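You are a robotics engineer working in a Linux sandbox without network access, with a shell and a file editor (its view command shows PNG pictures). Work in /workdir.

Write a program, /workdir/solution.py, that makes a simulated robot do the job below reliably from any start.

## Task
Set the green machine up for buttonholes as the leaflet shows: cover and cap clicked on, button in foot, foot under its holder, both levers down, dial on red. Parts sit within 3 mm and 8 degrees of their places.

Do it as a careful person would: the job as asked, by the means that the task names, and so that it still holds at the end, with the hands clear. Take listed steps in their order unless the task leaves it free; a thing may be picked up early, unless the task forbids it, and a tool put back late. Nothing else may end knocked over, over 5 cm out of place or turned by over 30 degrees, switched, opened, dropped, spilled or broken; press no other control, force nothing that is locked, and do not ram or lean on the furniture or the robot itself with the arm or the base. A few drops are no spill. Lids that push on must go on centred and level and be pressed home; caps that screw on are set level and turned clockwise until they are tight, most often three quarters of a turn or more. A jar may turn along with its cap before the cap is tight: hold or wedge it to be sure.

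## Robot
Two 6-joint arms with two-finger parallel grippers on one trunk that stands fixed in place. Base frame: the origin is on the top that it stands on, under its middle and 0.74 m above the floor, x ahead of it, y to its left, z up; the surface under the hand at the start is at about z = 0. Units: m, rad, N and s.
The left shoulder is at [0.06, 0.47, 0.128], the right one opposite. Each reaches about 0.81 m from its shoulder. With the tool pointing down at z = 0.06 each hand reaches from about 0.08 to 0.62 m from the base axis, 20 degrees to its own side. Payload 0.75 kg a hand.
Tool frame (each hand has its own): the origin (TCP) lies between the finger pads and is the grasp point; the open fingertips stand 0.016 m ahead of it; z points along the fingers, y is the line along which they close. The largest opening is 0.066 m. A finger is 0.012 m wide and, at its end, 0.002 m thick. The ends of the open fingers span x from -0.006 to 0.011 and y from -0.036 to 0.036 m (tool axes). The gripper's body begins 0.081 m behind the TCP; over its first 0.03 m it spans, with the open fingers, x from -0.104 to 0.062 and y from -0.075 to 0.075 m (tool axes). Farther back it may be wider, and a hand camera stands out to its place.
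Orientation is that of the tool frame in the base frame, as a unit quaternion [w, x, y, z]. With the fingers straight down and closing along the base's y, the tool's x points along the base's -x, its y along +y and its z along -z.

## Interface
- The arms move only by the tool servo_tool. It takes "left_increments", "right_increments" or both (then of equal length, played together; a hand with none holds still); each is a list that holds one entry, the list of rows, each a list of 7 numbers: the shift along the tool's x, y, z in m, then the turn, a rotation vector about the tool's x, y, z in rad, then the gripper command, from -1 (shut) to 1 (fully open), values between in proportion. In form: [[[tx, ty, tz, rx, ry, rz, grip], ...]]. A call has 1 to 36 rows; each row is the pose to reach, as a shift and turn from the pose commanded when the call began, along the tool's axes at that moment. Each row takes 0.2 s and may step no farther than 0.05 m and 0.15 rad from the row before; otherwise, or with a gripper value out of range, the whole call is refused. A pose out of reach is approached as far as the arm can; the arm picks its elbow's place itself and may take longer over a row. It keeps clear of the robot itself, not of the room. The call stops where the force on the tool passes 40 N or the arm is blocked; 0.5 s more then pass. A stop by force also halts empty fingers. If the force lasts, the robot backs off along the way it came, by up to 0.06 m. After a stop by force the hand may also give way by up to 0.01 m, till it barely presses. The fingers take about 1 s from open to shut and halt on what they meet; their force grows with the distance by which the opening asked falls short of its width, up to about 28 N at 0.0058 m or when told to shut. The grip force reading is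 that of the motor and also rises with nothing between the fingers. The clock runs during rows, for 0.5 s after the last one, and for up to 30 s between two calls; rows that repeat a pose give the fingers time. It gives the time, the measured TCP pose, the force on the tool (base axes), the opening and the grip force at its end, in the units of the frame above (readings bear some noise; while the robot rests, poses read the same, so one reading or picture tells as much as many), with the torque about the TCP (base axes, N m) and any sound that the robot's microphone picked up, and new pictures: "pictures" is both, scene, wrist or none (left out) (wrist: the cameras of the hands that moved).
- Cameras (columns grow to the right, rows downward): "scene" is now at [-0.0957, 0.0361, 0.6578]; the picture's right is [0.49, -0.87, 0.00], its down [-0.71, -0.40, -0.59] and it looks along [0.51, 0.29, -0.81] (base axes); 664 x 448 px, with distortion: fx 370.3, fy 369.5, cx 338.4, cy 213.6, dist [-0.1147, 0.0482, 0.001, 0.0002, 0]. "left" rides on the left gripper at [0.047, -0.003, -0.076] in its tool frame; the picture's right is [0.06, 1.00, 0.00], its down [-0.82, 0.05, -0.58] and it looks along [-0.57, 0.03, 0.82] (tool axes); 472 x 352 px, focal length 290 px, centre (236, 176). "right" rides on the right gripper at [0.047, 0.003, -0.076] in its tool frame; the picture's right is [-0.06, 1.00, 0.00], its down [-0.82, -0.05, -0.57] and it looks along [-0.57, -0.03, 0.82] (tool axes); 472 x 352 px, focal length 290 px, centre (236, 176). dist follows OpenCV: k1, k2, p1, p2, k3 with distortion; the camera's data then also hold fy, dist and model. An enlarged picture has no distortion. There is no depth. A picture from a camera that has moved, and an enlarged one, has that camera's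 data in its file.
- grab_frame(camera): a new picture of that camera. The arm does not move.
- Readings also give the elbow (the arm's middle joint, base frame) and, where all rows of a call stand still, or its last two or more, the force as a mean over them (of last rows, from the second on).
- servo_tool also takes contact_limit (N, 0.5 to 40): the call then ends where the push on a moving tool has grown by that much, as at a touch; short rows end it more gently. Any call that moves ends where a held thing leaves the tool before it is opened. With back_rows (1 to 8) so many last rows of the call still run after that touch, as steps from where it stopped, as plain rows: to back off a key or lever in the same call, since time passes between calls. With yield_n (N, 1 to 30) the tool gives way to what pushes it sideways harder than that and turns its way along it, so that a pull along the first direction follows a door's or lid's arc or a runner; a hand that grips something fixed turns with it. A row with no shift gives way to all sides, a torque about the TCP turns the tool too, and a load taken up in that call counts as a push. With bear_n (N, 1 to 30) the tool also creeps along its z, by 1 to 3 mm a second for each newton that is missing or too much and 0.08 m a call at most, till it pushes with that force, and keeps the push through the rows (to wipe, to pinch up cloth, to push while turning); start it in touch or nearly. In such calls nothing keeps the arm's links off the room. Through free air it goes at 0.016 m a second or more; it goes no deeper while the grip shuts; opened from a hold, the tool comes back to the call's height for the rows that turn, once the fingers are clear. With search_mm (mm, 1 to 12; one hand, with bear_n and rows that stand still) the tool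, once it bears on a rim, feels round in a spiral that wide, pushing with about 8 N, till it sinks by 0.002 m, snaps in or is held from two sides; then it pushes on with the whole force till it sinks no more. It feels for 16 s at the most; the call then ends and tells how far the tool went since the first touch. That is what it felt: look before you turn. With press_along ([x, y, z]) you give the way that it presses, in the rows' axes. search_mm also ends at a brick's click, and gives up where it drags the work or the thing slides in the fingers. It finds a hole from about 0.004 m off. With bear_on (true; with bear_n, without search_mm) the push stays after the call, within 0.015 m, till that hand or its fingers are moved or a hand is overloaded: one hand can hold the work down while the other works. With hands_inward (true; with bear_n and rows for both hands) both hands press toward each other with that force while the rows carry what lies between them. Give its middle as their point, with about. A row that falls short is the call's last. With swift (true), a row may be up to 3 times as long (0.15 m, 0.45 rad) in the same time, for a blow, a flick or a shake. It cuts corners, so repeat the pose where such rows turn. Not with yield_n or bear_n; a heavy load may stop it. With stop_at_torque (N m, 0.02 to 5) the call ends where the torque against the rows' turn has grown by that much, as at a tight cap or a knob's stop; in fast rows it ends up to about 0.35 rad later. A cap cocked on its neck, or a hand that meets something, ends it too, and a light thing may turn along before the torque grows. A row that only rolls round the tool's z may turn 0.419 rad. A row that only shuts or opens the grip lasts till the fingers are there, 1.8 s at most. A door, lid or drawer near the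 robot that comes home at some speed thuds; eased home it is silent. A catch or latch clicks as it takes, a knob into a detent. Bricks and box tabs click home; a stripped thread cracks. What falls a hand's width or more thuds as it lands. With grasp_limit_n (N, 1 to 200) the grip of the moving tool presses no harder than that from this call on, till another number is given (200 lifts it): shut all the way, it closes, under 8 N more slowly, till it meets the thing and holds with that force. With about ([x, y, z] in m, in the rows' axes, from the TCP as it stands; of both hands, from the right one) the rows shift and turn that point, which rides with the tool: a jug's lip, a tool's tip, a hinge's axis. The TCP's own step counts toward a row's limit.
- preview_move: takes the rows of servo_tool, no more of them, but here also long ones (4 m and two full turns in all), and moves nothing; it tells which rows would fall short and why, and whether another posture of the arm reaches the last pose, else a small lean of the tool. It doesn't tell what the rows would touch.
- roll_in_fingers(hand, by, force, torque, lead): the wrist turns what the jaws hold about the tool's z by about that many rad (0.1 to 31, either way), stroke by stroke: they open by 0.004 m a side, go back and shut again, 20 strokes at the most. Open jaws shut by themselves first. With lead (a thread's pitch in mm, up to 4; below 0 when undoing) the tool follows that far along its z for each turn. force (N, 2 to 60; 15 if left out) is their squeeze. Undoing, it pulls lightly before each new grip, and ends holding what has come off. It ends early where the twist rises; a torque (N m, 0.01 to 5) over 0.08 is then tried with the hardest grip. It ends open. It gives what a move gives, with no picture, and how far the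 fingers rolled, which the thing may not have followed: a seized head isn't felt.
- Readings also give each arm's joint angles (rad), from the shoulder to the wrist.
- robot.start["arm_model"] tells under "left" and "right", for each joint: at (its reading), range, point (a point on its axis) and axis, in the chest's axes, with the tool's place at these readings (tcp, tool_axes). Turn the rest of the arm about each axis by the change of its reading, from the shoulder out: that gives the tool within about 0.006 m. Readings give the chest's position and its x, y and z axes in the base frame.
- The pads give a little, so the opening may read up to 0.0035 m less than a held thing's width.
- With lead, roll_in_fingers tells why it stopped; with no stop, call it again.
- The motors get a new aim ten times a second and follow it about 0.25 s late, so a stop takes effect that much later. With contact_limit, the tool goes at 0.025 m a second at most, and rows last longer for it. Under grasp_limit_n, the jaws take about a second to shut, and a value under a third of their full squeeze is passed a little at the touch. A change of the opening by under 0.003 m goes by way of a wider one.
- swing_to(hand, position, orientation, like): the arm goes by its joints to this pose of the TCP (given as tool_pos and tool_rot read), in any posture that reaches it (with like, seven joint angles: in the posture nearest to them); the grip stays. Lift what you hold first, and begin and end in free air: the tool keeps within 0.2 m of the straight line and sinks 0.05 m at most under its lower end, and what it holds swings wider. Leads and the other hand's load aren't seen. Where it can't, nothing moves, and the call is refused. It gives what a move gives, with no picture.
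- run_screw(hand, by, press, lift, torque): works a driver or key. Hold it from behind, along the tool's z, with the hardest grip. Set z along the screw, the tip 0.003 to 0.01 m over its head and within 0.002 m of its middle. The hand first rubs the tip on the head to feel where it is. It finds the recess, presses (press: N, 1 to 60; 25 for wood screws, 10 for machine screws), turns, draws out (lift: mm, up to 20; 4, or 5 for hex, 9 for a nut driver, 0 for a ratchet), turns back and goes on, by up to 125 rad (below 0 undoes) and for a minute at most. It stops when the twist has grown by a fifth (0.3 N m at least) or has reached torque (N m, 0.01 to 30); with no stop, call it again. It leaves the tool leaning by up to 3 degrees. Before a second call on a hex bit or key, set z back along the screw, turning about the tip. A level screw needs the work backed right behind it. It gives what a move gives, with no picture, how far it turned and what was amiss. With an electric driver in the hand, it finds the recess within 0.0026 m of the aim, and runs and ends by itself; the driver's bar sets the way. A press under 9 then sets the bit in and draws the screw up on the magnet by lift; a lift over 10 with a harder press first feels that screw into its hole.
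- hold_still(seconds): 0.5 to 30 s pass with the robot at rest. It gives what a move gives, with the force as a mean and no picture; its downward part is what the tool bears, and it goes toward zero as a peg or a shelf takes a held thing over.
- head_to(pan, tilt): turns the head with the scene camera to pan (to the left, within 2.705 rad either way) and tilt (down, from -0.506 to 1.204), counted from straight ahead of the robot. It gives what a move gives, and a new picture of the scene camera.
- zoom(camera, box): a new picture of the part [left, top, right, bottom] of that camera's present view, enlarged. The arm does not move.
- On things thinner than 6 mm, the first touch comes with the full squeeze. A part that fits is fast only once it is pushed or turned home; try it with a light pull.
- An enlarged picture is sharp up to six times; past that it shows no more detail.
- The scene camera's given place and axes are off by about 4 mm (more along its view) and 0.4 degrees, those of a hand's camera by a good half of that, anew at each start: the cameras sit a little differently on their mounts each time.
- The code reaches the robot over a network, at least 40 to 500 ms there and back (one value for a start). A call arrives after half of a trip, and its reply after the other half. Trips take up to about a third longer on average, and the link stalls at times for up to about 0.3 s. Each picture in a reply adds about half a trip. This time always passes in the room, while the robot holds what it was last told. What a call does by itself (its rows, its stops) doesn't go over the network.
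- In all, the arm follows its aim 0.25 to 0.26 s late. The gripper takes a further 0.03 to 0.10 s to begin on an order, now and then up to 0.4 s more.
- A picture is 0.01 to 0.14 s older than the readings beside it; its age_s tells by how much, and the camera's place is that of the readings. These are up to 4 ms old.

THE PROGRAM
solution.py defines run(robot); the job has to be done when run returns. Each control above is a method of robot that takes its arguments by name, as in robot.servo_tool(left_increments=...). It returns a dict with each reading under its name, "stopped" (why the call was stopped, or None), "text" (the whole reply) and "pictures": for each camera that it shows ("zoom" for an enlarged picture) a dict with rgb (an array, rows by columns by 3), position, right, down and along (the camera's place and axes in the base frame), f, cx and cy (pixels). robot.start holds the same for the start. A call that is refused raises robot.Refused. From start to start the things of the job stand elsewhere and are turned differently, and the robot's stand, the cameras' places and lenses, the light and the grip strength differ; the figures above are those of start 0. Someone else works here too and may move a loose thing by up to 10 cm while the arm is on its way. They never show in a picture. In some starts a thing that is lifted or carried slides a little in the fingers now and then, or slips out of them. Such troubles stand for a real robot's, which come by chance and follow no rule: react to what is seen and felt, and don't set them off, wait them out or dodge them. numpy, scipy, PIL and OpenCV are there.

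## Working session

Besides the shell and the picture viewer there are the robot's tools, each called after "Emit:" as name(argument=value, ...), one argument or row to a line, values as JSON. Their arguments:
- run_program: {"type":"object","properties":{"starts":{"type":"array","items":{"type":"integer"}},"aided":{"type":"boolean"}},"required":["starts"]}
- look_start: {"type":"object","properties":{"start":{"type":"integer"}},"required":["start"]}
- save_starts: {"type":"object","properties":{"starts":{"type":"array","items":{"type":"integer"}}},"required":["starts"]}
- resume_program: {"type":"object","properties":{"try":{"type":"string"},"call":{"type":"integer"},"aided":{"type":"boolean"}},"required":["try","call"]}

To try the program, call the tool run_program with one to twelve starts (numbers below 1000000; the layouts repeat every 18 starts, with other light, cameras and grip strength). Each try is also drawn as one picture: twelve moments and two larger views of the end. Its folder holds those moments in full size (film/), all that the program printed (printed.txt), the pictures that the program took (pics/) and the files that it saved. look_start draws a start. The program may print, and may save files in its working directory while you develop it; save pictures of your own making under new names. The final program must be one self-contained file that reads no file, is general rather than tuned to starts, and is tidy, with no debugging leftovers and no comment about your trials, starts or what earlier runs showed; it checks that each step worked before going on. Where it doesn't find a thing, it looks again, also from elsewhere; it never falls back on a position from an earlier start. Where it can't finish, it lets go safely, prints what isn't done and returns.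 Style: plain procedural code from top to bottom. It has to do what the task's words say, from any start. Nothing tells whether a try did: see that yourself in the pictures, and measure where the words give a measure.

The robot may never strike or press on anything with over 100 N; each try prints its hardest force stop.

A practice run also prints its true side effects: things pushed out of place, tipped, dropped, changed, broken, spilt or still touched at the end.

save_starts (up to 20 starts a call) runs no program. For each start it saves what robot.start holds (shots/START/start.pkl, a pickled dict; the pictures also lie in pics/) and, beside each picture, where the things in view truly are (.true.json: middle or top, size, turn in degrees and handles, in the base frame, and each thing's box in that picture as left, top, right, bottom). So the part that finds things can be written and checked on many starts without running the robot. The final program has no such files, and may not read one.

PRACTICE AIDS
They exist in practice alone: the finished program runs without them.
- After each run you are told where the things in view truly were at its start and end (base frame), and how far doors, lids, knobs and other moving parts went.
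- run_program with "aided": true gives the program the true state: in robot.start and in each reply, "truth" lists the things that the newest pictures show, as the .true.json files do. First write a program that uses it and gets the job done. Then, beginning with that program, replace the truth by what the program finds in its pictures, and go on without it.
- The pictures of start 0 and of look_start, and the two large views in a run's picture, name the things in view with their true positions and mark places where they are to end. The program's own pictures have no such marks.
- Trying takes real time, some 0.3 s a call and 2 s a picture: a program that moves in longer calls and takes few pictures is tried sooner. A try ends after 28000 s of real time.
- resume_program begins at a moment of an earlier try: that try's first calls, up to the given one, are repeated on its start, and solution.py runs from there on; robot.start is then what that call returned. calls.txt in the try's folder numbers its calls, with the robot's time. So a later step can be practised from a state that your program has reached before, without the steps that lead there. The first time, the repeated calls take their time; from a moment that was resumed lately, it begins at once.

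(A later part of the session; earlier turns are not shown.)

View /workdir/pics/m.png

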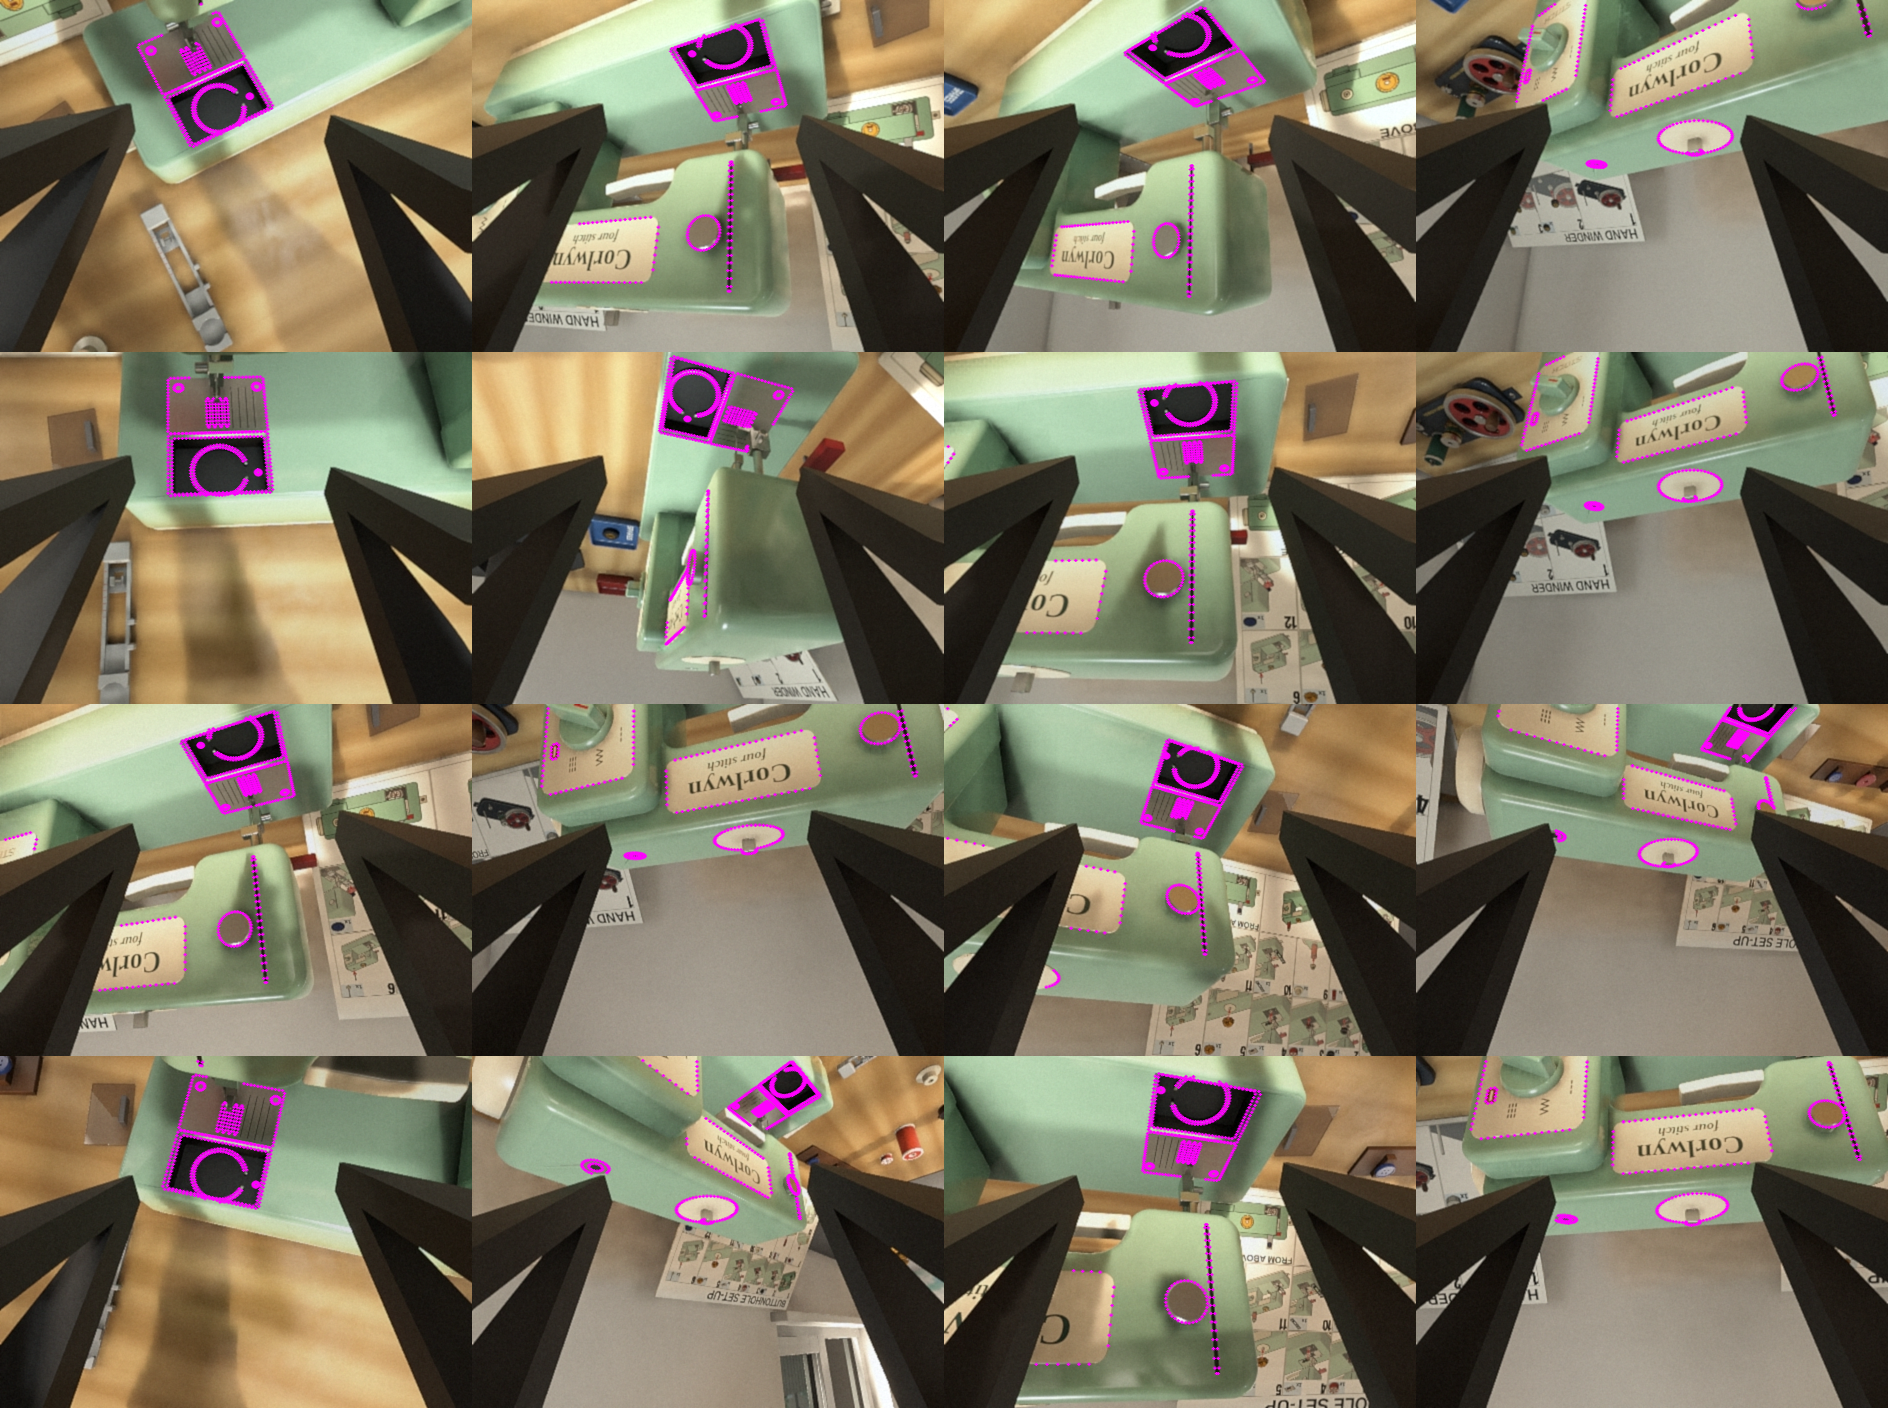

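```bash
cd /workdir; wc -l src/*.py dev/*.py; cat src/a_geom.py src/b_edges.py
```

```text
    62 src/a_geom.py
   311 src/b_edges.py
    40 src/c_kin.py
    70 src/d_parts.py
    46 src/e_machine.py
   162 src/f_survey.py
   109 src/g_bulk.py
   242 src/h_move.py
   108 src/i_look.py
    14 dev/an1.py
    11 dev/an2.py
     7 dev/an3.py
    14 dev/an4.py
    22 dev/an5.py
    28 dev/an6.py
    46 dev/ba0.py
    47 dev/base.py
    34 dev/base2.py
    20 dev/base3.py
    38 dev/calib.py
    34 dev/cam2.py
    17 dev/col.py
    32 dev/dv.py
    20 dev/fake.py
    36 dev/fing.py
    14 dev/foot.py
    36 dev/foot2.py
     6 dev/io_.py
    33 dev/mach.py
    33 dev/mach2.py
    46 dev/mach3.py
    51 dev/mach4.py
    16 dev/mont.py
     7 dev/o1.py
     4 dev/o2.py
    25 dev/o3.py
    48 dev/parts.py
    23 dev/sv.py
    33 dev/t.py
    38 dev/tiles.py
     8 dev/tr.py
    18 dev/tri.py
     6 dev/v1.py
    14 dev/v2.py
  2029 total
"""Sets the green sewing machine up for buttonholes, in the order of its leaflet.

Every thing is known by a small model of its edges. Fitting these models to the pictures tells
where the things are, where the hand truly is and how a part lies in the fingers.
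Shapes are given in mm, all else in m and rad; poses are 4 x 4 matrices.
"""
import cv2
import numpy as np
from scipy.spatial.transform import Rotation

MM = 0.001
DEG = np.pi / 180
X, Y, Z = np.eye(3)


# ---------------------------------------------------------------- poses

def unit(v):
    v = np.asarray(v, float)
    return v / np.maximum(np.linalg.norm(v, axis=-1, keepdims=True), 1e-12)


def pose(place=(0, 0, 0), turn=(0, 0, 0)):
    """The pose with this place and this turn (a matrix or a rotation vector)."""
    turn = np.asarray(turn, float)
    T = np.eye(4)
    T[:3, :3] = turn if turn.ndim == 2 else cv2.Rodrigues(turn)[0]
    T[:3, 3] = place
    return T


def inv(T):
    return pose(-T[:3, :3].T @ T[:3, 3], T[:3, :3].T)


def apply(T, points):
    return np.asarray(points, float) @ T[:3, :3].T + T[:3, 3]


def turn_of(T):
    return Rotation.from_matrix(T[:3, :3]).as_rotvec()


def yaw_of(T):
    return np.arctan2(T[1, 0] - T[0, 1], T[0, 0] + T[1, 1])


def wrap(angle):
    return (angle + np.pi) % (2 * np.pi) - np.pi


def shifted(T, by):
    return pose(by) @ T


def turned(T, by, about):
    return pose(about, by) @ pose(-np.asarray(about)) @ T


def tool_axes(heading, lean=0.0):
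    """Fingers down, the hand's camera facing heading, the fingertips leant that way by lean."""
    return (pose(turn=Z * heading) @ pose(turn=-Y * lean))[:3, :3] @ np.diag([-1.0, 1.0, -1.0])


# ---------------------------------------------------------------- edge models
# A row of a model: point, tangent, direction to the inside, outward normal of the face that has
# to be seen (or 0), the change of colour from outside to inside (or 0: any), radius of a limb.

ANY = (0, 0, 0)
DARK = (-0.58, -0.58, -0.58)
LIGHT = (0.58, 0.58, 0.58)
RED = (0.75, -0.55, -0.35)
CREAM = (0.95, -0.1, 0.1)
BLUE = (-0.7, 0.0, 0.7)
YELLOW = (0.3, 0.1, -0.9)
LABEL = (-0.2, -0.8, 0.55)


def edge_rows(points, tangents, inside, face, tone, limb=0.0):
    n = len(points)
    columns = [np.asarray(points) * MM, unit(tangents), unit(inside), face, tone]
    return np.column_stack([np.broadcast_to(c, (n, 3)) for c in columns] + [np.full(n, limb * MM)])


def line(a, b, inside, face=Z, tone=ANY, step=2.5):
    a, b = np.array(a, float), np.array(b, float)
    n = max(2, int(np.linalg.norm(b - a) / step))
    return edge_rows(a + np.outer((np.arange(n) + 0.5) / n, b - a), b - a, inside, face, tone)


def circle(centre, radius, tone=ANY, face=Z, span=(0, 360), n=None):
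    """A level circle; with face 'out' or 'in' it is seen only where its wall faces the camera."""
    n = n or int(np.clip(radius * 3.5, 14, 56) * (span[1] - span[0]) / 360 + 1)
    a = (span[0] + (np.arange(n) + 0.5) / n * (span[1] - span[0])) * DEG
    out = np.column_stack([np.cos(a), np.sin(a), 0 * a])
    if isinstance(face, str):
        face = out if face == 'out' else -out
    return edge_rows(np.asarray(centre) + radius * out, np.cross(Z, out), -out, face, tone)


def rectangle(low, high, tone=ANY, corner=0.5, step=2.5, face=None):
    """The sides of a rectangle that is level or faces the robot, less its corners."""
    low, high = np.array(low, float), np.array(high, float)
    flat = int(np.argmin(high - low))
    face = (Z if flat == 2 else -X) if face is None else face
    rows = []
    for along in {0, 1, 2} - {flat}:
        across = 3 - flat - along
        for at, sign in ((low, 1), (high, -1)):
            a, b = at.copy(), at.copy()
            a[along], b[along] = low[along] + corner, high[along] - corner
            rows.append(line(a, b, sign * np.eye(3)[across], face, tone, step))
    return np.vstack(rows)


def limbs(centre, low, high, radius, tone=ANY, step=2.5):
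    """The two outlines of an upright cylinder."""
    n = max(2, int((high - low) / step))
    points = [(*centre, z) for z in low + (np.arange(n) + 0.5) / n * (high - low)]
    return np.vstack([edge_rows(points, Z, X, ANY, tone, side * radius) for side in (1, -1)])


def moved(edges, T):
    edges = edges.copy()
    edges[:, 0:3] = apply(T, edges[:, 0:3])
    for k in (3, 6, 9):
        edges[:, k:k + 3] = edges[:, k:k + 3] @ T[:3, :3].T
    return edges


def disc(centre, radius, tone=ANY, span=(0, 360)):
    """A circle that faces the robot; its angles count from the top."""
    return moved(circle((0, 0, 0), radius, tone, span=span), pose(np.array(centre) * MM, -Y * np.pi / 2))


def box(x, y, z):
    return np.array([[x[0], y[0], z[0]], [x[1], y[1], z[1]]], float) * MM


def drum(radius, low, high, centre=(0, 0)):
    return np.array([*centre, radius, low, high], float) * MM


def model(edges, boxes=(), drums=()):
    """Edges, with the boxes and upright cylinders that make up the thing's bulk."""
    return {'edges': np.vstack(edges), 'boxes': list(boxes), 'drums': list(drums)}


def hidden(shape, points, eye):
    """Which points the shape hides from the eye, all in the shape's own frame."""
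    ray = eye - points
    ray[np.abs(ray) < 1e-9] = 1e-9
    skin, least = 0.6 * MM, 1.5 * MM / np.linalg.norm(ray, axis=1)
    out = np.zeros(len(points), bool)
    for low, high in shape['boxes']:
        a, b = (low + skin - points) / ray, (high - skin - points) / ray
        out |= np.minimum(np.maximum(a, b).min(1), 1) - np.maximum(np.minimum(a, b).max(1), 0) > least
    for cx, cy, radius, low, high in shape['drums']:
        off = points[:, :2] - (cx, cy)
        square = (ray[:, :2] ** 2).sum(1)
        middle = -(off * ray[:, :2]).sum(1) / square
        half = np.sqrt(np.maximum(middle ** 2 - ((off ** 2).sum(1) - (radius - skin) ** 2) / square, 0))
        a, b = (low + skin - points[:, 2]) / ray[:, 2], (high - skin - points[:, 2]) / ray[:, 2]
        enter = np.maximum(np.maximum(middle - half, np.minimum(a, b)), 0)
        out |= np.minimum(np.minimum(middle + half, np.maximum(a, b)), 1) - enter > least
    return out


# ---------------------------------------------------------------- fitting models to pictures
# A view holds a picture, its lens, the camera's pose and the things that may stand in the way.

WAYS, RIM = 24, 64


def make_view(picture, camera):
    rgb, f, centre = picture['rgb'], picture['f'], np.array([picture['cx'], picture['cy']]) - 0.5
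    if picture.get('dist') is not None:
        lens, plain = (np.array([[f, 0, centre[0]], [0, fy, centre[1]], [0, 0, 1]]) for fy in (picture['fy'], f))
        rgb = cv2.undistort(rgb, lens, np.array(picture['dist'], float), None, plain)
    return {'rgb': rgb, 'log': np.log(rgb.astype(np.float32) + 24), 'camera': camera, 'f': f, 'centre': centre,
            'screens': [], 'mask': None, 'cache': {}}


def camera_of(picture):
    axes = np.column_stack([picture['right'], picture['down'], picture['along']])
    return pose(picture['position'], Rotation.from_matrix(axes).as_matrix())


def project(view, points):
    d = apply(inv(view['camera']), points)
    return view['centre'] + view['f'] * d[..., :2] / np.maximum(d[..., 2:], 1e-3)


def on_level(view, pixels, height):
    """The points at this height that the pixels show."""
    flat = (np.asarray(pixels, float) - view['centre']) / view['f']
    ray = np.concatenate([flat, np.ones_like(flat[..., :1])], -1) @ view['camera'][:3, :3].T
    eye = view['camera'][:3, 3]
    return eye + ray * ((height - eye[2]) / np.minimum(ray[..., 2:], -1e-6))


def in_sight(view, pixels, margin=3):
    h, w = view['rgb'].shape[:2]
    ok = ((pixels > margin) & (pixels < (w - 1 - margin, h - 1 - margin))).all(1)
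    if view['mask'] is not None:
        ok[ok] = view['mask'][pixels[ok, 1].astype(int), pixels[ok, 0].astype(int)] == 0
    return ok


def outline(view, shape, T, margin=3):
    """The edge points that the view should show: in space, in the picture, their normals, their tones."""
    e = shape['edges']
    eye = apply(inv(T), view['camera'][:3, 3])
    points, inside = e[:, 0:3].copy(), e[:, 6:9].copy()
    limb = e[:, 15] != 0
    side = unit(np.cross(e[limb, 3:6], eye - points[limb])) * e[limb, 15:]
    points[limb] += side
    inside[limb] = -unit(side)
    facing = (e[:, 9:12] * unit(eye - points)).sum(1)
    ok = ((facing > 0.12) | ~e[:, 9:12].any(1)) & ~hidden(shape, points, eye)
    world = apply(T, points)
    for other, place in view['screens']:
        if other is not shape:
            ok &= ~hidden(other, apply(inv(place), world), apply(inv(place), view['camera'][:3, 3]))
    pixels = project(view, world)
    along = unit(project(view, apply(T, points + 1e-4 * e[:, 3:6])) - pixels)
    normals = along[:, ::-1] * (1, -1)
    normals *= np.where(((project(view, apply(T, points + 1e-4 * inside)) - pixels) * normals).sum(1) < 0, -1, 1)[:, None]
    ok &= in_sight(view, pixels, margin) & (apply(inv(view['camera']), world)[:, 2] > 0.02)
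    return world[ok], pixels[ok], normals[ok], e[ok, 12:15]


def slopes(view, shrink):
    """The picture's colour gradients, at a fraction of its size."""
    if shrink not in view['cache']:
        image = cv2.GaussianBlur(view['log'], (0, 0), 0.9 * shrink)[::shrink, ::shrink]
        view['cache'][shrink] = [cv2.Sobel(image, cv2.CV_32F, *d, scale=0.125) for d in ((1, 0), (0, 1))]
    return view['cache'][shrink]


def strength(across, along, tone):
    """How much of an edge of that tone the gradients across and along it show."""
    any_tone = ~tone.any(-1)
    plain = np.sqrt((across ** 2).sum(-1))
    return (np.where(any_tone, 0.8 * plain, (across * tone).sum(-1))
            - 0.7 * np.sqrt((along ** 2).sum(-1)) * np.where(any_tone, 1.0, 0.6))


def response(view, shrink, way, tone):
    """Where the picture has an edge of that tone whose normal points that many steps round; with a blank rim."""
    key = (shrink, way if any(tone) else way % (WAYS // 2), tone)
    if key not in view['cache']:
        gx, gy = slopes(view, shrink)
        a, b = np.float32([np.cos(way * 2 * np.pi / WAYS), np.sin(way * 2 * np.pi / WAYS)])
        s = np.maximum(strength(gx * a + gy * b, gy * a - gx * b, np.float32(tone)), 0).astype(np.float32)
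        if view['mask'] is not None:
            s[view['mask'][::shrink, ::shrink] > 0] = 0
        view['cache'][key] = np.pad((255 * s / (s + 0.035)).astype(np.uint8), RIM + 1)
    return view['cache'][key]


def shift_scores(view, shape, T, reach, shrink):
    """How well the outline matches when it is shifted by up to reach pixels."""
    _, pixels, normals, tones = outline(view, shape, T)
    n = min(int(np.ceil(reach / shrink)), RIM)
    total = np.zeros((2 * n + 1, 2 * n + 1), np.uint16)
    if len(pixels) < 8:
        return total.astype(np.float32)
    chosen = np.linspace(0, len(pixels) - 1, min(len(pixels), 160)).astype(int)
    corners = np.round(pixels[chosen] / shrink).astype(int) + RIM + 1 - n
    ways = np.round(np.arctan2(normals[chosen, 1], normals[chosen, 0]) / (2 * np.pi) * WAYS).astype(int) % WAYS
    for (u, v), way, tone in zip(corners.tolist(), ways.tolist(), tones[chosen].tolist()):
        total += response(view, shrink, way, tuple(tone))[v:v + 2 * n + 1, u:u + 2 * n + 1]
    return total / np.float32(255 * len(chosen))


def nearest_edges(view, pixels, normals, tones, reach):
    """The way from each point along its normal to the best edge, and how clear that edge is."""
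    steps = np.arange(-reach - 1, reach + 1.01, 0.5, dtype=np.float32)
    grid = (pixels[:, None] + steps[None, :, None] * normals[:, None]).astype(np.float32)
    gx, gy = (cv2.remap(g, grid[..., 0], grid[..., 1], cv2.INTER_CUBIC) for g in slopes(view, 1))
    a, b = normals[:, 0, None, None], normals[:, 1, None, None]
    s = strength(gx * a + gy * b, gy * a - gx * b, tones[:, None])
    peak = (s[:, 1:-1] >= s[:, :-2]) & (s[:, 1:-1] >= s[:, 2:]) & (s[:, 1:-1] > 0)
    clear = np.where(peak, s[:, 1:-1] / (np.abs(s[:, 1:-1]) + 0.025), 0)
    best = np.argmax(clear * np.exp(-0.5 * (steps[1:-1] / reach) ** 2), 1)
    i = np.arange(len(best))
    before, at, after = s[i, best], s[i, best + 1], s[i, best + 2]
    way = steps[best + 1] + 0.25 * np.clip((after - before) / np.maximum(2 * at - before - after, 1e-6), -1, 1)
    return way, clear[i, best]


def freedoms(about, shift, turn, axes=np.eye(3)):
    """Ways in which a pose may be off: columns of shift and turn, one standard deviation each."""
    shift, turn = np.broadcast_to(shift, 3), np.broadcast_to(turn, 3)
    columns = [np.r_[a * s, 0, 0, 0] for a, s in zip(axes.T, shift) if s]
    columns += [np.r_[np.cross(about, a), a] * t for a, t in zip(axes.T, turn) if t]
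    return np.array(columns).T


def pixel_motion(view, world, free):
    """How the pixels of these points move with each freedom."""
    moves = free[:3].T[None] + np.cross(free[3:].T[None], world[:, None])
    moves = moves @ view['camera'][:3, :3]
    d = apply(inv(view['camera']), world)[:, None]
    return view['f'] * (moves[..., :2] - moves[..., 2:] * d[..., :2] / d[..., 2:]) / d[..., 2:]


def displaced(T, twist):
    """The pose after a small motion, which is carried out about the pose's own origin."""
    place = T[:3, 3]
    return shifted(turned(T, twist[3:], place), twist[:3] + np.cross(twist[3:], place))


def refine(views, shape, T, free, start=None, reaches=(6, 4, 3, 2, 2)):
    """Draws the model onto the edges near it. Gives its pose, the share of its edges that were met, how far
    it went along each freedom, and the covariance of that."""
    x = np.zeros(free.shape[1]) if start is None else start.copy()
    met, normal_matrix = 0.0, np.eye(len(x))
    for reach in reaches:
        rows, ways, clears = [], [], []
        for view in views:
            world, pixels, normals, tones = outline(view, shape, displaced(T, free @ x))
            if len(world):
                way, clear = nearest_edges(view, pixels, normals, tones, reach)
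                rows.append((pixel_motion(view, world, free) * normals[:, None]).sum(-1))
                ways.append(way)
                clears.append(clear)
        if sum(map(len, ways)) < 10:
            return T, 0.0, 0 * x, np.eye(len(x))
        J, way, clear = np.vstack(rows), np.concatenate(ways), np.concatenate(clears)
        step = np.zeros(len(x))
        for scale in (reach / 2, reach / 3, reach / 4, reach / 4):
            weight = clear ** 2 / (1 + ((way - J @ step) / scale) ** 2) ** 2 / max(1.0, reach / 2) ** 2
            normal_matrix = (J.T * weight) @ J + np.eye(len(x))
            step = np.linalg.solve(normal_matrix, (J.T * weight) @ way - x)
        x += step
        met = float(np.mean(np.minimum(clear / 0.45, 1) * np.exp(-0.5 * ((way - J @ step) / 0.9) ** 2)))
    return displaced(T, free @ x), met, x, np.linalg.inv(normal_matrix)


def fit(view, shape, T, free, reach, guesses=None, tries=3):
    """Seeks the model within reach pixels of its pose, or of several guesses at it, and refines the best finds.
    A guess is a pose and a start among the freedoms."""
    shrink = int(np.clip(round(reach / 14), 1, 4))
    finds = []
    for guess, start in guesses or [(T, np.zeros(free.shape[1]))]:
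        scores = shift_scores(view, shape, displaced(guess, free @ start), reach, shrink)
        tops = (scores == cv2.dilate(scores, np.ones((5, 5)))) & (scores > 0.85 * scores.max())
        for v, u in np.argwhere(tops):
            finds.append((-scores[v, u], len(finds), guess, start, (np.array([u, v]) - len(scores) // 2) * shrink))
    best = (T, 0.0, np.zeros(free.shape[1]), np.eye(free.shape[1]))
    for _, _, guess, start, shift in sorted(finds)[:tries]:
        middle = outline(view, shape, displaced(guess, free @ start))[0].mean(0, keepdims=True)
        motion = pixel_motion(view, middle, free)[0]
        start = start + motion @ np.linalg.solve(motion.T @ motion + 0.01 * np.eye(2), shift)
        found = refine([view], shape, guess, free, start, (3 + 2 * shrink, 3 + shrink, 4, 3, 3, 2, 2))
        best = max(best, found, key=lambda f: f[1])
    return best


def spread(view, shape, T, free, most=15):
    """Starts among the freedoms that cover the changes of the outline's form, which no shift makes up for."""
    world = outline(view, shape, T)[0]
    starts = [np.zeros(free.shape[1])]
    if len(world) >= 8:
        motion = pixel_motion(view, world, free)
        form = (motion - motion.mean(0)).transpose(0, 2, 1).reshape(-1, free.shape[1]) / np.sqrt(len(world))
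        _, sizes, ways = np.linalg.svd(form, full_matrices=False)
        for size, way in zip(sizes[:2], ways):
            n = min(int(size * 2 / 3.5), 2)
            starts = [s + way * k * 4.0 / (2 * n + 1) for s in starts for k in range(-n, n + 1)]
    return [(T, s) for s in sorted(starts, key=np.linalg.norm)[:most]]
```

```bash
cd /workdir; cat src/c_kin.py src/d_parts.py src/e_machine.py
```

```text
# ---------------------------------------------------------------- the arms' geometry

UPPER_ARM, FOREARM, HAND, ELBOW_SET = 0.30585, 0.3, 0.1997, 0.1959
JOINT_LOW = np.array([-3.054, -1.815, 0.30, -3.054, -1.832, -3.054])
JOINT_HIGH = np.array([3.054, 1.221, 3.106, 3.054, 2.199, 3.054])
SHOULDER = {'left': np.array([0.06, 0.47, 0.128]), 'right': np.array([0.06, -0.47, 0.128])}
MIRROR = {'left': np.array([-1, 1, 1, -1, 1, -1]), 'right': np.ones(6)}
OTHER = {'left': 'right', 'right': 'left'}


def links(hand, q):
    """The frames of the six joints (each turns about its z or y) and, last, of the tool."""
    frames = [pose(SHOULDER[hand], Z * q[0])]
    elbow = UPPER_ARM * np.array([np.sin(ELBOW_SET), 0, np.cos(ELBOW_SET)])
    for place, turn in ((0, Y * q[1]), (elbow, Y * q[2]), (0, Z * q[3]), (Z * FOREARM, Y * q[4]), (0, Z * q[5])):
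        frames.append(frames[-1] @ pose(place, turn))
    return frames + [frames[-1] @ pose(Z * HAND)]


def joint_twists(hand, q):
    """How the tool moves with each joint: columns of shift (at the base's origin) and turn."""
    frames = links(hand, q)[:6]
    axes = [frame[:3, k] for frame, k in zip(frames, (2, 1, 1, 2, 1, 2))]
    return np.array([np.r_[np.cross(frame[:3, 3], axis), axis] for frame, axis in zip(frames, axes)]).T


def joints_for(hand, T):
    """The joint angles for a tool pose, elbow up and wrist bent forward; None if it is too far."""
    wrist = T[:3, 3] - HAND * T[:3, 2] - SHOULDER[hand]
    out, far = np.hypot(wrist[0], wrist[1]), np.linalg.norm(wrist)
    cosine = (far ** 2 - UPPER_ARM ** 2 - FOREARM ** 2) / (2 * UPPER_ARM * FOREARM)
    if abs(cosine) > 1:
        return None
    bend = np.arccos(cosine)
    upper = np.arctan2(out, wrist[2]) - np.arctan2(FOREARM * np.sin(bend), UPPER_ARM + FOREARM * cosine)
    q = [np.arctan2(wrist[1], wrist[0]), upper - ELBOW_SET, bend + ELBOW_SET]
    R = (pose(turn=Z * q[0]) @ pose(turn=Y * (q[1] + q[2])))[:3, :3].T @ T[:3, :3]
    return np.array(q + [np.arctan2(R[1, 2], R[0, 2]), np.arccos(np.clip(R[2, 2], -1, 1)), np.arctan2(R[2, 1], -R[2, 0])])


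# ---------------------------------------------------------------- the loose things
# Each has its origin under its middle and is turned as it sits on the machine, whose front faces -x.

def opposite(tone):
    return tuple(-c for c in tone)


def around(count, distance, height, first=0):
    return [(distance * np.cos(a), distance * np.sin(a), height) for a in first * DEG + np.arange(count) * 2 * np.pi / count]


def foot_edges():
    edges = [rectangle((-65.3, -10.5, 9), (-49.1, 10.5, 9), ANY, 1.5),
             circle((49.5, 0, 6.8), 10.4, span=(-48, 48)), circle((49.5, 0, 6.8), 10.4, span=(132, 228)),
             rectangle((-4, 10.5, 9), (0, 15, 9), step=1.5), rectangle((14, 10.5, 9), (18, 15, 9), step=1.5),
             line((-34.7, -2.5, 5), (-34.7, 2.5, 5), X, Z, LIGHT, 1), line((-33.3, -2.5, 5), (-33.3, 2.5, 5), -X, Z, LIGHT, 1)]
    for x, half, z, inside, face in ((65.5, 10, 6.8, -X, Z), (33.6, 10, 6.8, X, Z), (65.5, 10, 0, -X, X), (-65.3, 10, 0, X, -X),
                                     (13.7, 7, 2.9, X, Z), (-24.3, 7, 1.1, -X, Z), (-43.4, 7, 1.1, X, Z)):
        edges.append(line((x, -half, z), (x, half, z), inside, face))
    for side in (Y, -Y):
        for x0, x1, y, z, inside, face in ((-63, 64, 10.5, 0, -side, side), (-46, 31, 10.5, 4.45, -side, Z),
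                                           (-46, 31, 7.5, 4.45, side, Z), (-22, 13, 7.5, 0, side, -side),
                                           (34, 42, 10.5, 6.8, -side, Z), (57, 65, 10.5, 6.8, -side, Z)):
            edges.append(line((x0, y * side[1], z), (x1, y * side[1], z), inside, face, step=3.5))
    return edges


SHAPES = {
    'basket': model([circle((0, 0, 14), 17.25), circle((0, 0, 14), 12.2), circle((0, 0, 12.6), 10.7),
                     circle((0, 0, 0.5), 17.5, DARK, 'out'), limbs((0, 0), 1, 13, 17.5, DARK),
                     circle((0, -20.2, 5.3), 1.9, LIGHT), rectangle((-3.5, -22.8, 5.3), (3.5, -15, 5.3), step=1)],
                    [box((-3.5, 3.5), (-22.8, -17), (0, 5.3))], [drum(17.5, 0, 14)]),
    'bobbin': model([circle((0, 0, 12), 10), circle((0, 0, 12), 3.15, DARK), circle((0, 0, 0), 10, ANY, 'out'),
                     limbs((0, 0), 1.5, 10.5, 9.4, RED, 1.5)] + [circle(c, 1.95, RED, n=8) for c in around(6, 6.73, 12, 30)],
                    drums=[drum(10, 0, 12)]),
    'cover': model([rectangle((-21.7, -32.6, 2.5), (21.7, 32.6, 2.5), ANY, 1),
                    rectangle((-19.1, -13.1, 11), (-13.4, 13.1, 11), ANY, 1, 1.5),
                    line((-19.1, -13, 2.5), (-19.1, 13, 2.5), X, -X), line((-13.4, -13, 2.5), (-13.4, 13, 2.5), -X, X)],
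                   [box((-19.1, -13.4), (-13.1, 13.1), (0, 11)), box((-21.7, 21.7), (-32.6, 32.6), (1.3, 2.5))]),
    'cam': model([circle((0, 0, 15), 17.7), circle((0, 0, 15), 5.4, DARK, span=(-125, 125)), circle((0, 0, 5), 17.7, ANY, 'out'),
                  line((-3.3, -3.5, 15), (-3.3, 3.5, 15), X, Z, DARK, 1),
                  rectangle((-13.55, -7.95, 15), (-7.6, 7.95, 15), LABEL, 0.3, 1.5),
                  rectangle((-11.3, -5.65, 15), (-9.9, 5.65, 15), opposite(LABEL), 0.1, 2)]
                 + [circle((0, 0, 5), radius, YELLOW, span=(a + middle - 7, a + middle + 7), n=3)
                    for a in range(0, 360, 40) for radius, middle in ((24, 0), (21.6, 20))],
                 drums=[drum(17.7, 0, 15), drum(24, 0, 5)]),
    'spindle': model([circle((0, 0, 20.6), 13), circle((0, 0, 12.5), 13, ANY, 'out'), limbs((0, 0), 13, 20, 13, ANY, 1.5),
                      limbs((0, 0), 24, 88, 2.7), circle((0, 0, 90), 1.8), limbs((0, 0), 1, 11, 3.8, ANY, 1.5)],
                     drums=[drum(13, 12.5, 20.6), drum(2.7, 20, 90), drum(3.8, 0, 13)]),
    'felt': model([circle((0, 0, 4), 14), circle((0, 0, 4), 3.5, DARK), circle((0, 0, 0), 14, ANY, 'out')],
                  drums=[drum(14, 0, 4)]),
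    'reel': model([circle((0, 0, 54), 14.95), circle((0, 0, 54), 12.8, RED), circle((0, 0, 54), 5.4, opposite(RED)),
                   circle((0, 0, 52.9), 3.45, DARK), limbs((0, 0), 4, 50, 14.6, RED), circle((0, 0, 0), 15, ANY, 'out'),
                   circle((0, 0, 2.2), 14.6, ANY, 'out')], drums=[drum(15, 0, 54)]),
    'cap': model([circle((0, 0, 2.8), 14.1), circle((0, 0, 0), 14.1, ANY, 'out'), circle((0, 0, 15), 7.5),
                  circle((0, 0, 15), 3, DARK), limbs((0, 0), 4, 14, 8.1, ANY, 1.5)],
                 drums=[drum(8.1, 0, 15), drum(14.1, 0, 2.8)]),
    'foot': model(foot_edges(), [box((-65.5, -49), (-10.5, 10.5), (0, 9)), box((-49, 34), (7.5, 10.5), (0, 4.5)),
                                 box((-49, 34), (-10.5, -7.5), (0, 4.5)), box((33.6, 39), (-10.5, 10.5), (0, 6.8)),
                                 box((60, 65.5), (-10.5, 10.5), (0, 6.8)), box((13.7, 65.5), (-10.5, 10.5), (0, 2.9)),
                                 box((-4, 0), (10.5, 15), (0, 9)), box((14, 18), (10.5, 15), (0, 9))]),
    'button': model([circle((0, 0, 3), 9.95, BLUE), circle((0, 0, 5), 8)]
                    + [circle(c, 0.9, DARK, n=6) for c in around(4, 3.1, 4, 45)], drums=[drum(10, 0, 4.5)]),
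    'rest': model([rectangle((-22, -90, 5.6), (22, 90, 5.6), DARK, 2, 5), rectangle((-14.5, 47.5, 20), (14.5, 76, 20), ANY, 1),
                   circle((0, 62, 20), 4.3, DARK)],
                  [box((-22, 22), (-90, 90), (0, 5.6)), box((-14.5, 14.5), (47.5, 76), (0, 20)),
                   box((-16.2, 16.2), (-4.5, 4.5), (0, 14)), box((-16.2, 16.2), (-66.8, -57.8), (0, 14))]),
}


# ---------------------------------------------------------------- the machine
# Its origin is on the table under the middle of the well.

BED, FLOOR, TOP = 72.4, 55.5, 236.5
DIAL_AXIS, LIFTER_AXIS = np.array([-30.7, -194.1, 156]) * MM, np.array([22, -45, 151]) * MM
DIAL_TURN, LIFTER_TURN, TRIP_TRAVEL = 120 * DEG, 55 * DEG, 36 * MM

SHAPES['machine'] = model(
    [rectangle((-21.7, -32.8, BED), (21.7, 32.8, BED)), rectangle((-19.7, -30.8, BED - 2.7), (19.7, 30.8, BED - 2.7), DARK),
     circle((0, 0, 59.85), 20, LIGHT, span=(-70, 250)), circle((0, 0, 59.85), 17.8, DARK, span=(-70, 250)),
     circle((0, -27, 55.7), 1.9, LIGHT), rectangle((21.7, -33.1, BED), (65.2, 33.1, BED)),
     circle((57.1, -28.1, BED), 3), circle((57.1, 26, BED), 3),
     rectangle((12.7, -146.1, 182.2), (12.7, -46.1, 222.7), CREAM, 5, 4), rectangle((12.7, 1, 150.3), (12.7, 2.9, 226.7), DARK, 0.2, 4),
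     rectangle((-11.3, -230.1, 104.1), (-11.3, -158.2, 204.7), CREAM, 6, 4), disc((7.2, -12.1, 196.4), 10),
     rectangle((-11.3, -224.2, 165.1), (-11.3, -218, 177.4), RED),
     circle((45.2, -96.1, TOP + 0.3), 24.86, CREAM), circle((45.2, -96.1, TOP + 10.2), 5, span=(-120, 120)),
     circle((47, -190, TOP), 7.8), circle((47, -190, TOP), 4, DARK)]
    + [rectangle((26.1, y - 1, BED), (48, y + 1, BED), DARK) for y in (6.1, 2.05, -2.1, -6.15)],
    [box((-29, -21.7), (-243, 62), (0, BED)), box((21.7, 98), (-243, 62), (0, BED)),
     box((-29, 98), (32.8, 62), (0, BED)), box((-29, 98), (-243, -32.8), (0, BED)), box((-29, 98), (-40, 40), (0, FLOOR)),
     box((12.7, 82), (-236, 21), (172, TOP)), box((12.7, 82), (-45, 21), (142, TOP)), box((7.2, 13), (-21, -3), (187, 206)),
     box((-11.3, 82), (-236, -152), (BED, 220)), box((12, 82), (-262, -236), (150, 226)),
     box((29, 37), (-11, 4), (114, 142)), box((34, 45), (-2.5, 2.5), (83.5, 90)), box((43, 58), (-4, 15), (88, 108)),
     box((24, 46), (62, 80), (0, 6))],
    [drum(5, TOP, TOP + 10.2, (45.2, -96.1)), drum(0.8, 92, 114, (32.5, 0)), drum(3.5, 108, 142, (48.5, 2))])

SHAPES['dial'] = model([rectangle((0, -1.25, 6), (0, 1.25, 18.2), RED, 0.2, 1), rectangle((0, -3.7, -18.2), (0, 3.7, 18.2), ANY, 1, 3)],
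                       [box((0, 14), (-5, 5), (-20, 20)), box((14, 19), (-19, 19), (-19, 19))])
SHAPES['lifter'] = model([line((-6.35, a, za), (-6.35, b, zb), inside, -X, CREAM) for a, za, b, zb, inside in (
    (-3, 5.7, -29, 5.7, -Z), (-3, -3.6, -29, -3.6, Z), (-29, 5.7, -52.5, 9.8, -Z), (-29, -3.6, -54.5, 0.5, Z), (-54.5, 1.5, -53.5, 9, Y))],
    [box((-6.5, 7), (-30, 0), (-3.6, 5.7)), box((-6.5, 7), (-54.5, -30), (-2, 8.5))])
SHAPES['trip'] = model([rectangle((71.1, 14, 134.5), (85.3, 45.2, 134.5), ANY, 1.5), line((71.1, 16, 126.5), (71.1, 43, 126.5), Z, -X, RED),
                        line((73, 45.2, 126.5), (83, 45.2, 126.5), Z, Y, RED)],
                       [box((71, 85.3), (14, 45.2), (126.5, 134.5)), box((78, 83), (11, 16), (114, 127))])
SHAPES['leaflet'] = model(
    [line((-96, y, 2), (56, y, 265), (0, -y, 0), ANY, ANY, 8) for y in (-210, 210)]
    + [line((-96, -205, 2), (-96, 205, 2), Z, ANY, ANY, 8), line((56, -205, 265), (56, 205, 265), -Z, ANY, ANY, 8)],
    [box((-96 + z * 0.574, 96), (-210, 210), (z - 12, z + 12)) for z in range(12, 265, 24)])


def control_pose(name, share):
    """A control's pose on the machine, that share of the way from its start to its end."""
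    return {'dial': pose(DIAL_AXIS, X * DIAL_TURN * (share - 0.5)), 'lifter': pose(LIFTER_AXIS, X * LIFTER_TURN * share),
            'trip': pose(-Z * TRIP_TRAVEL * share)}[name]
```

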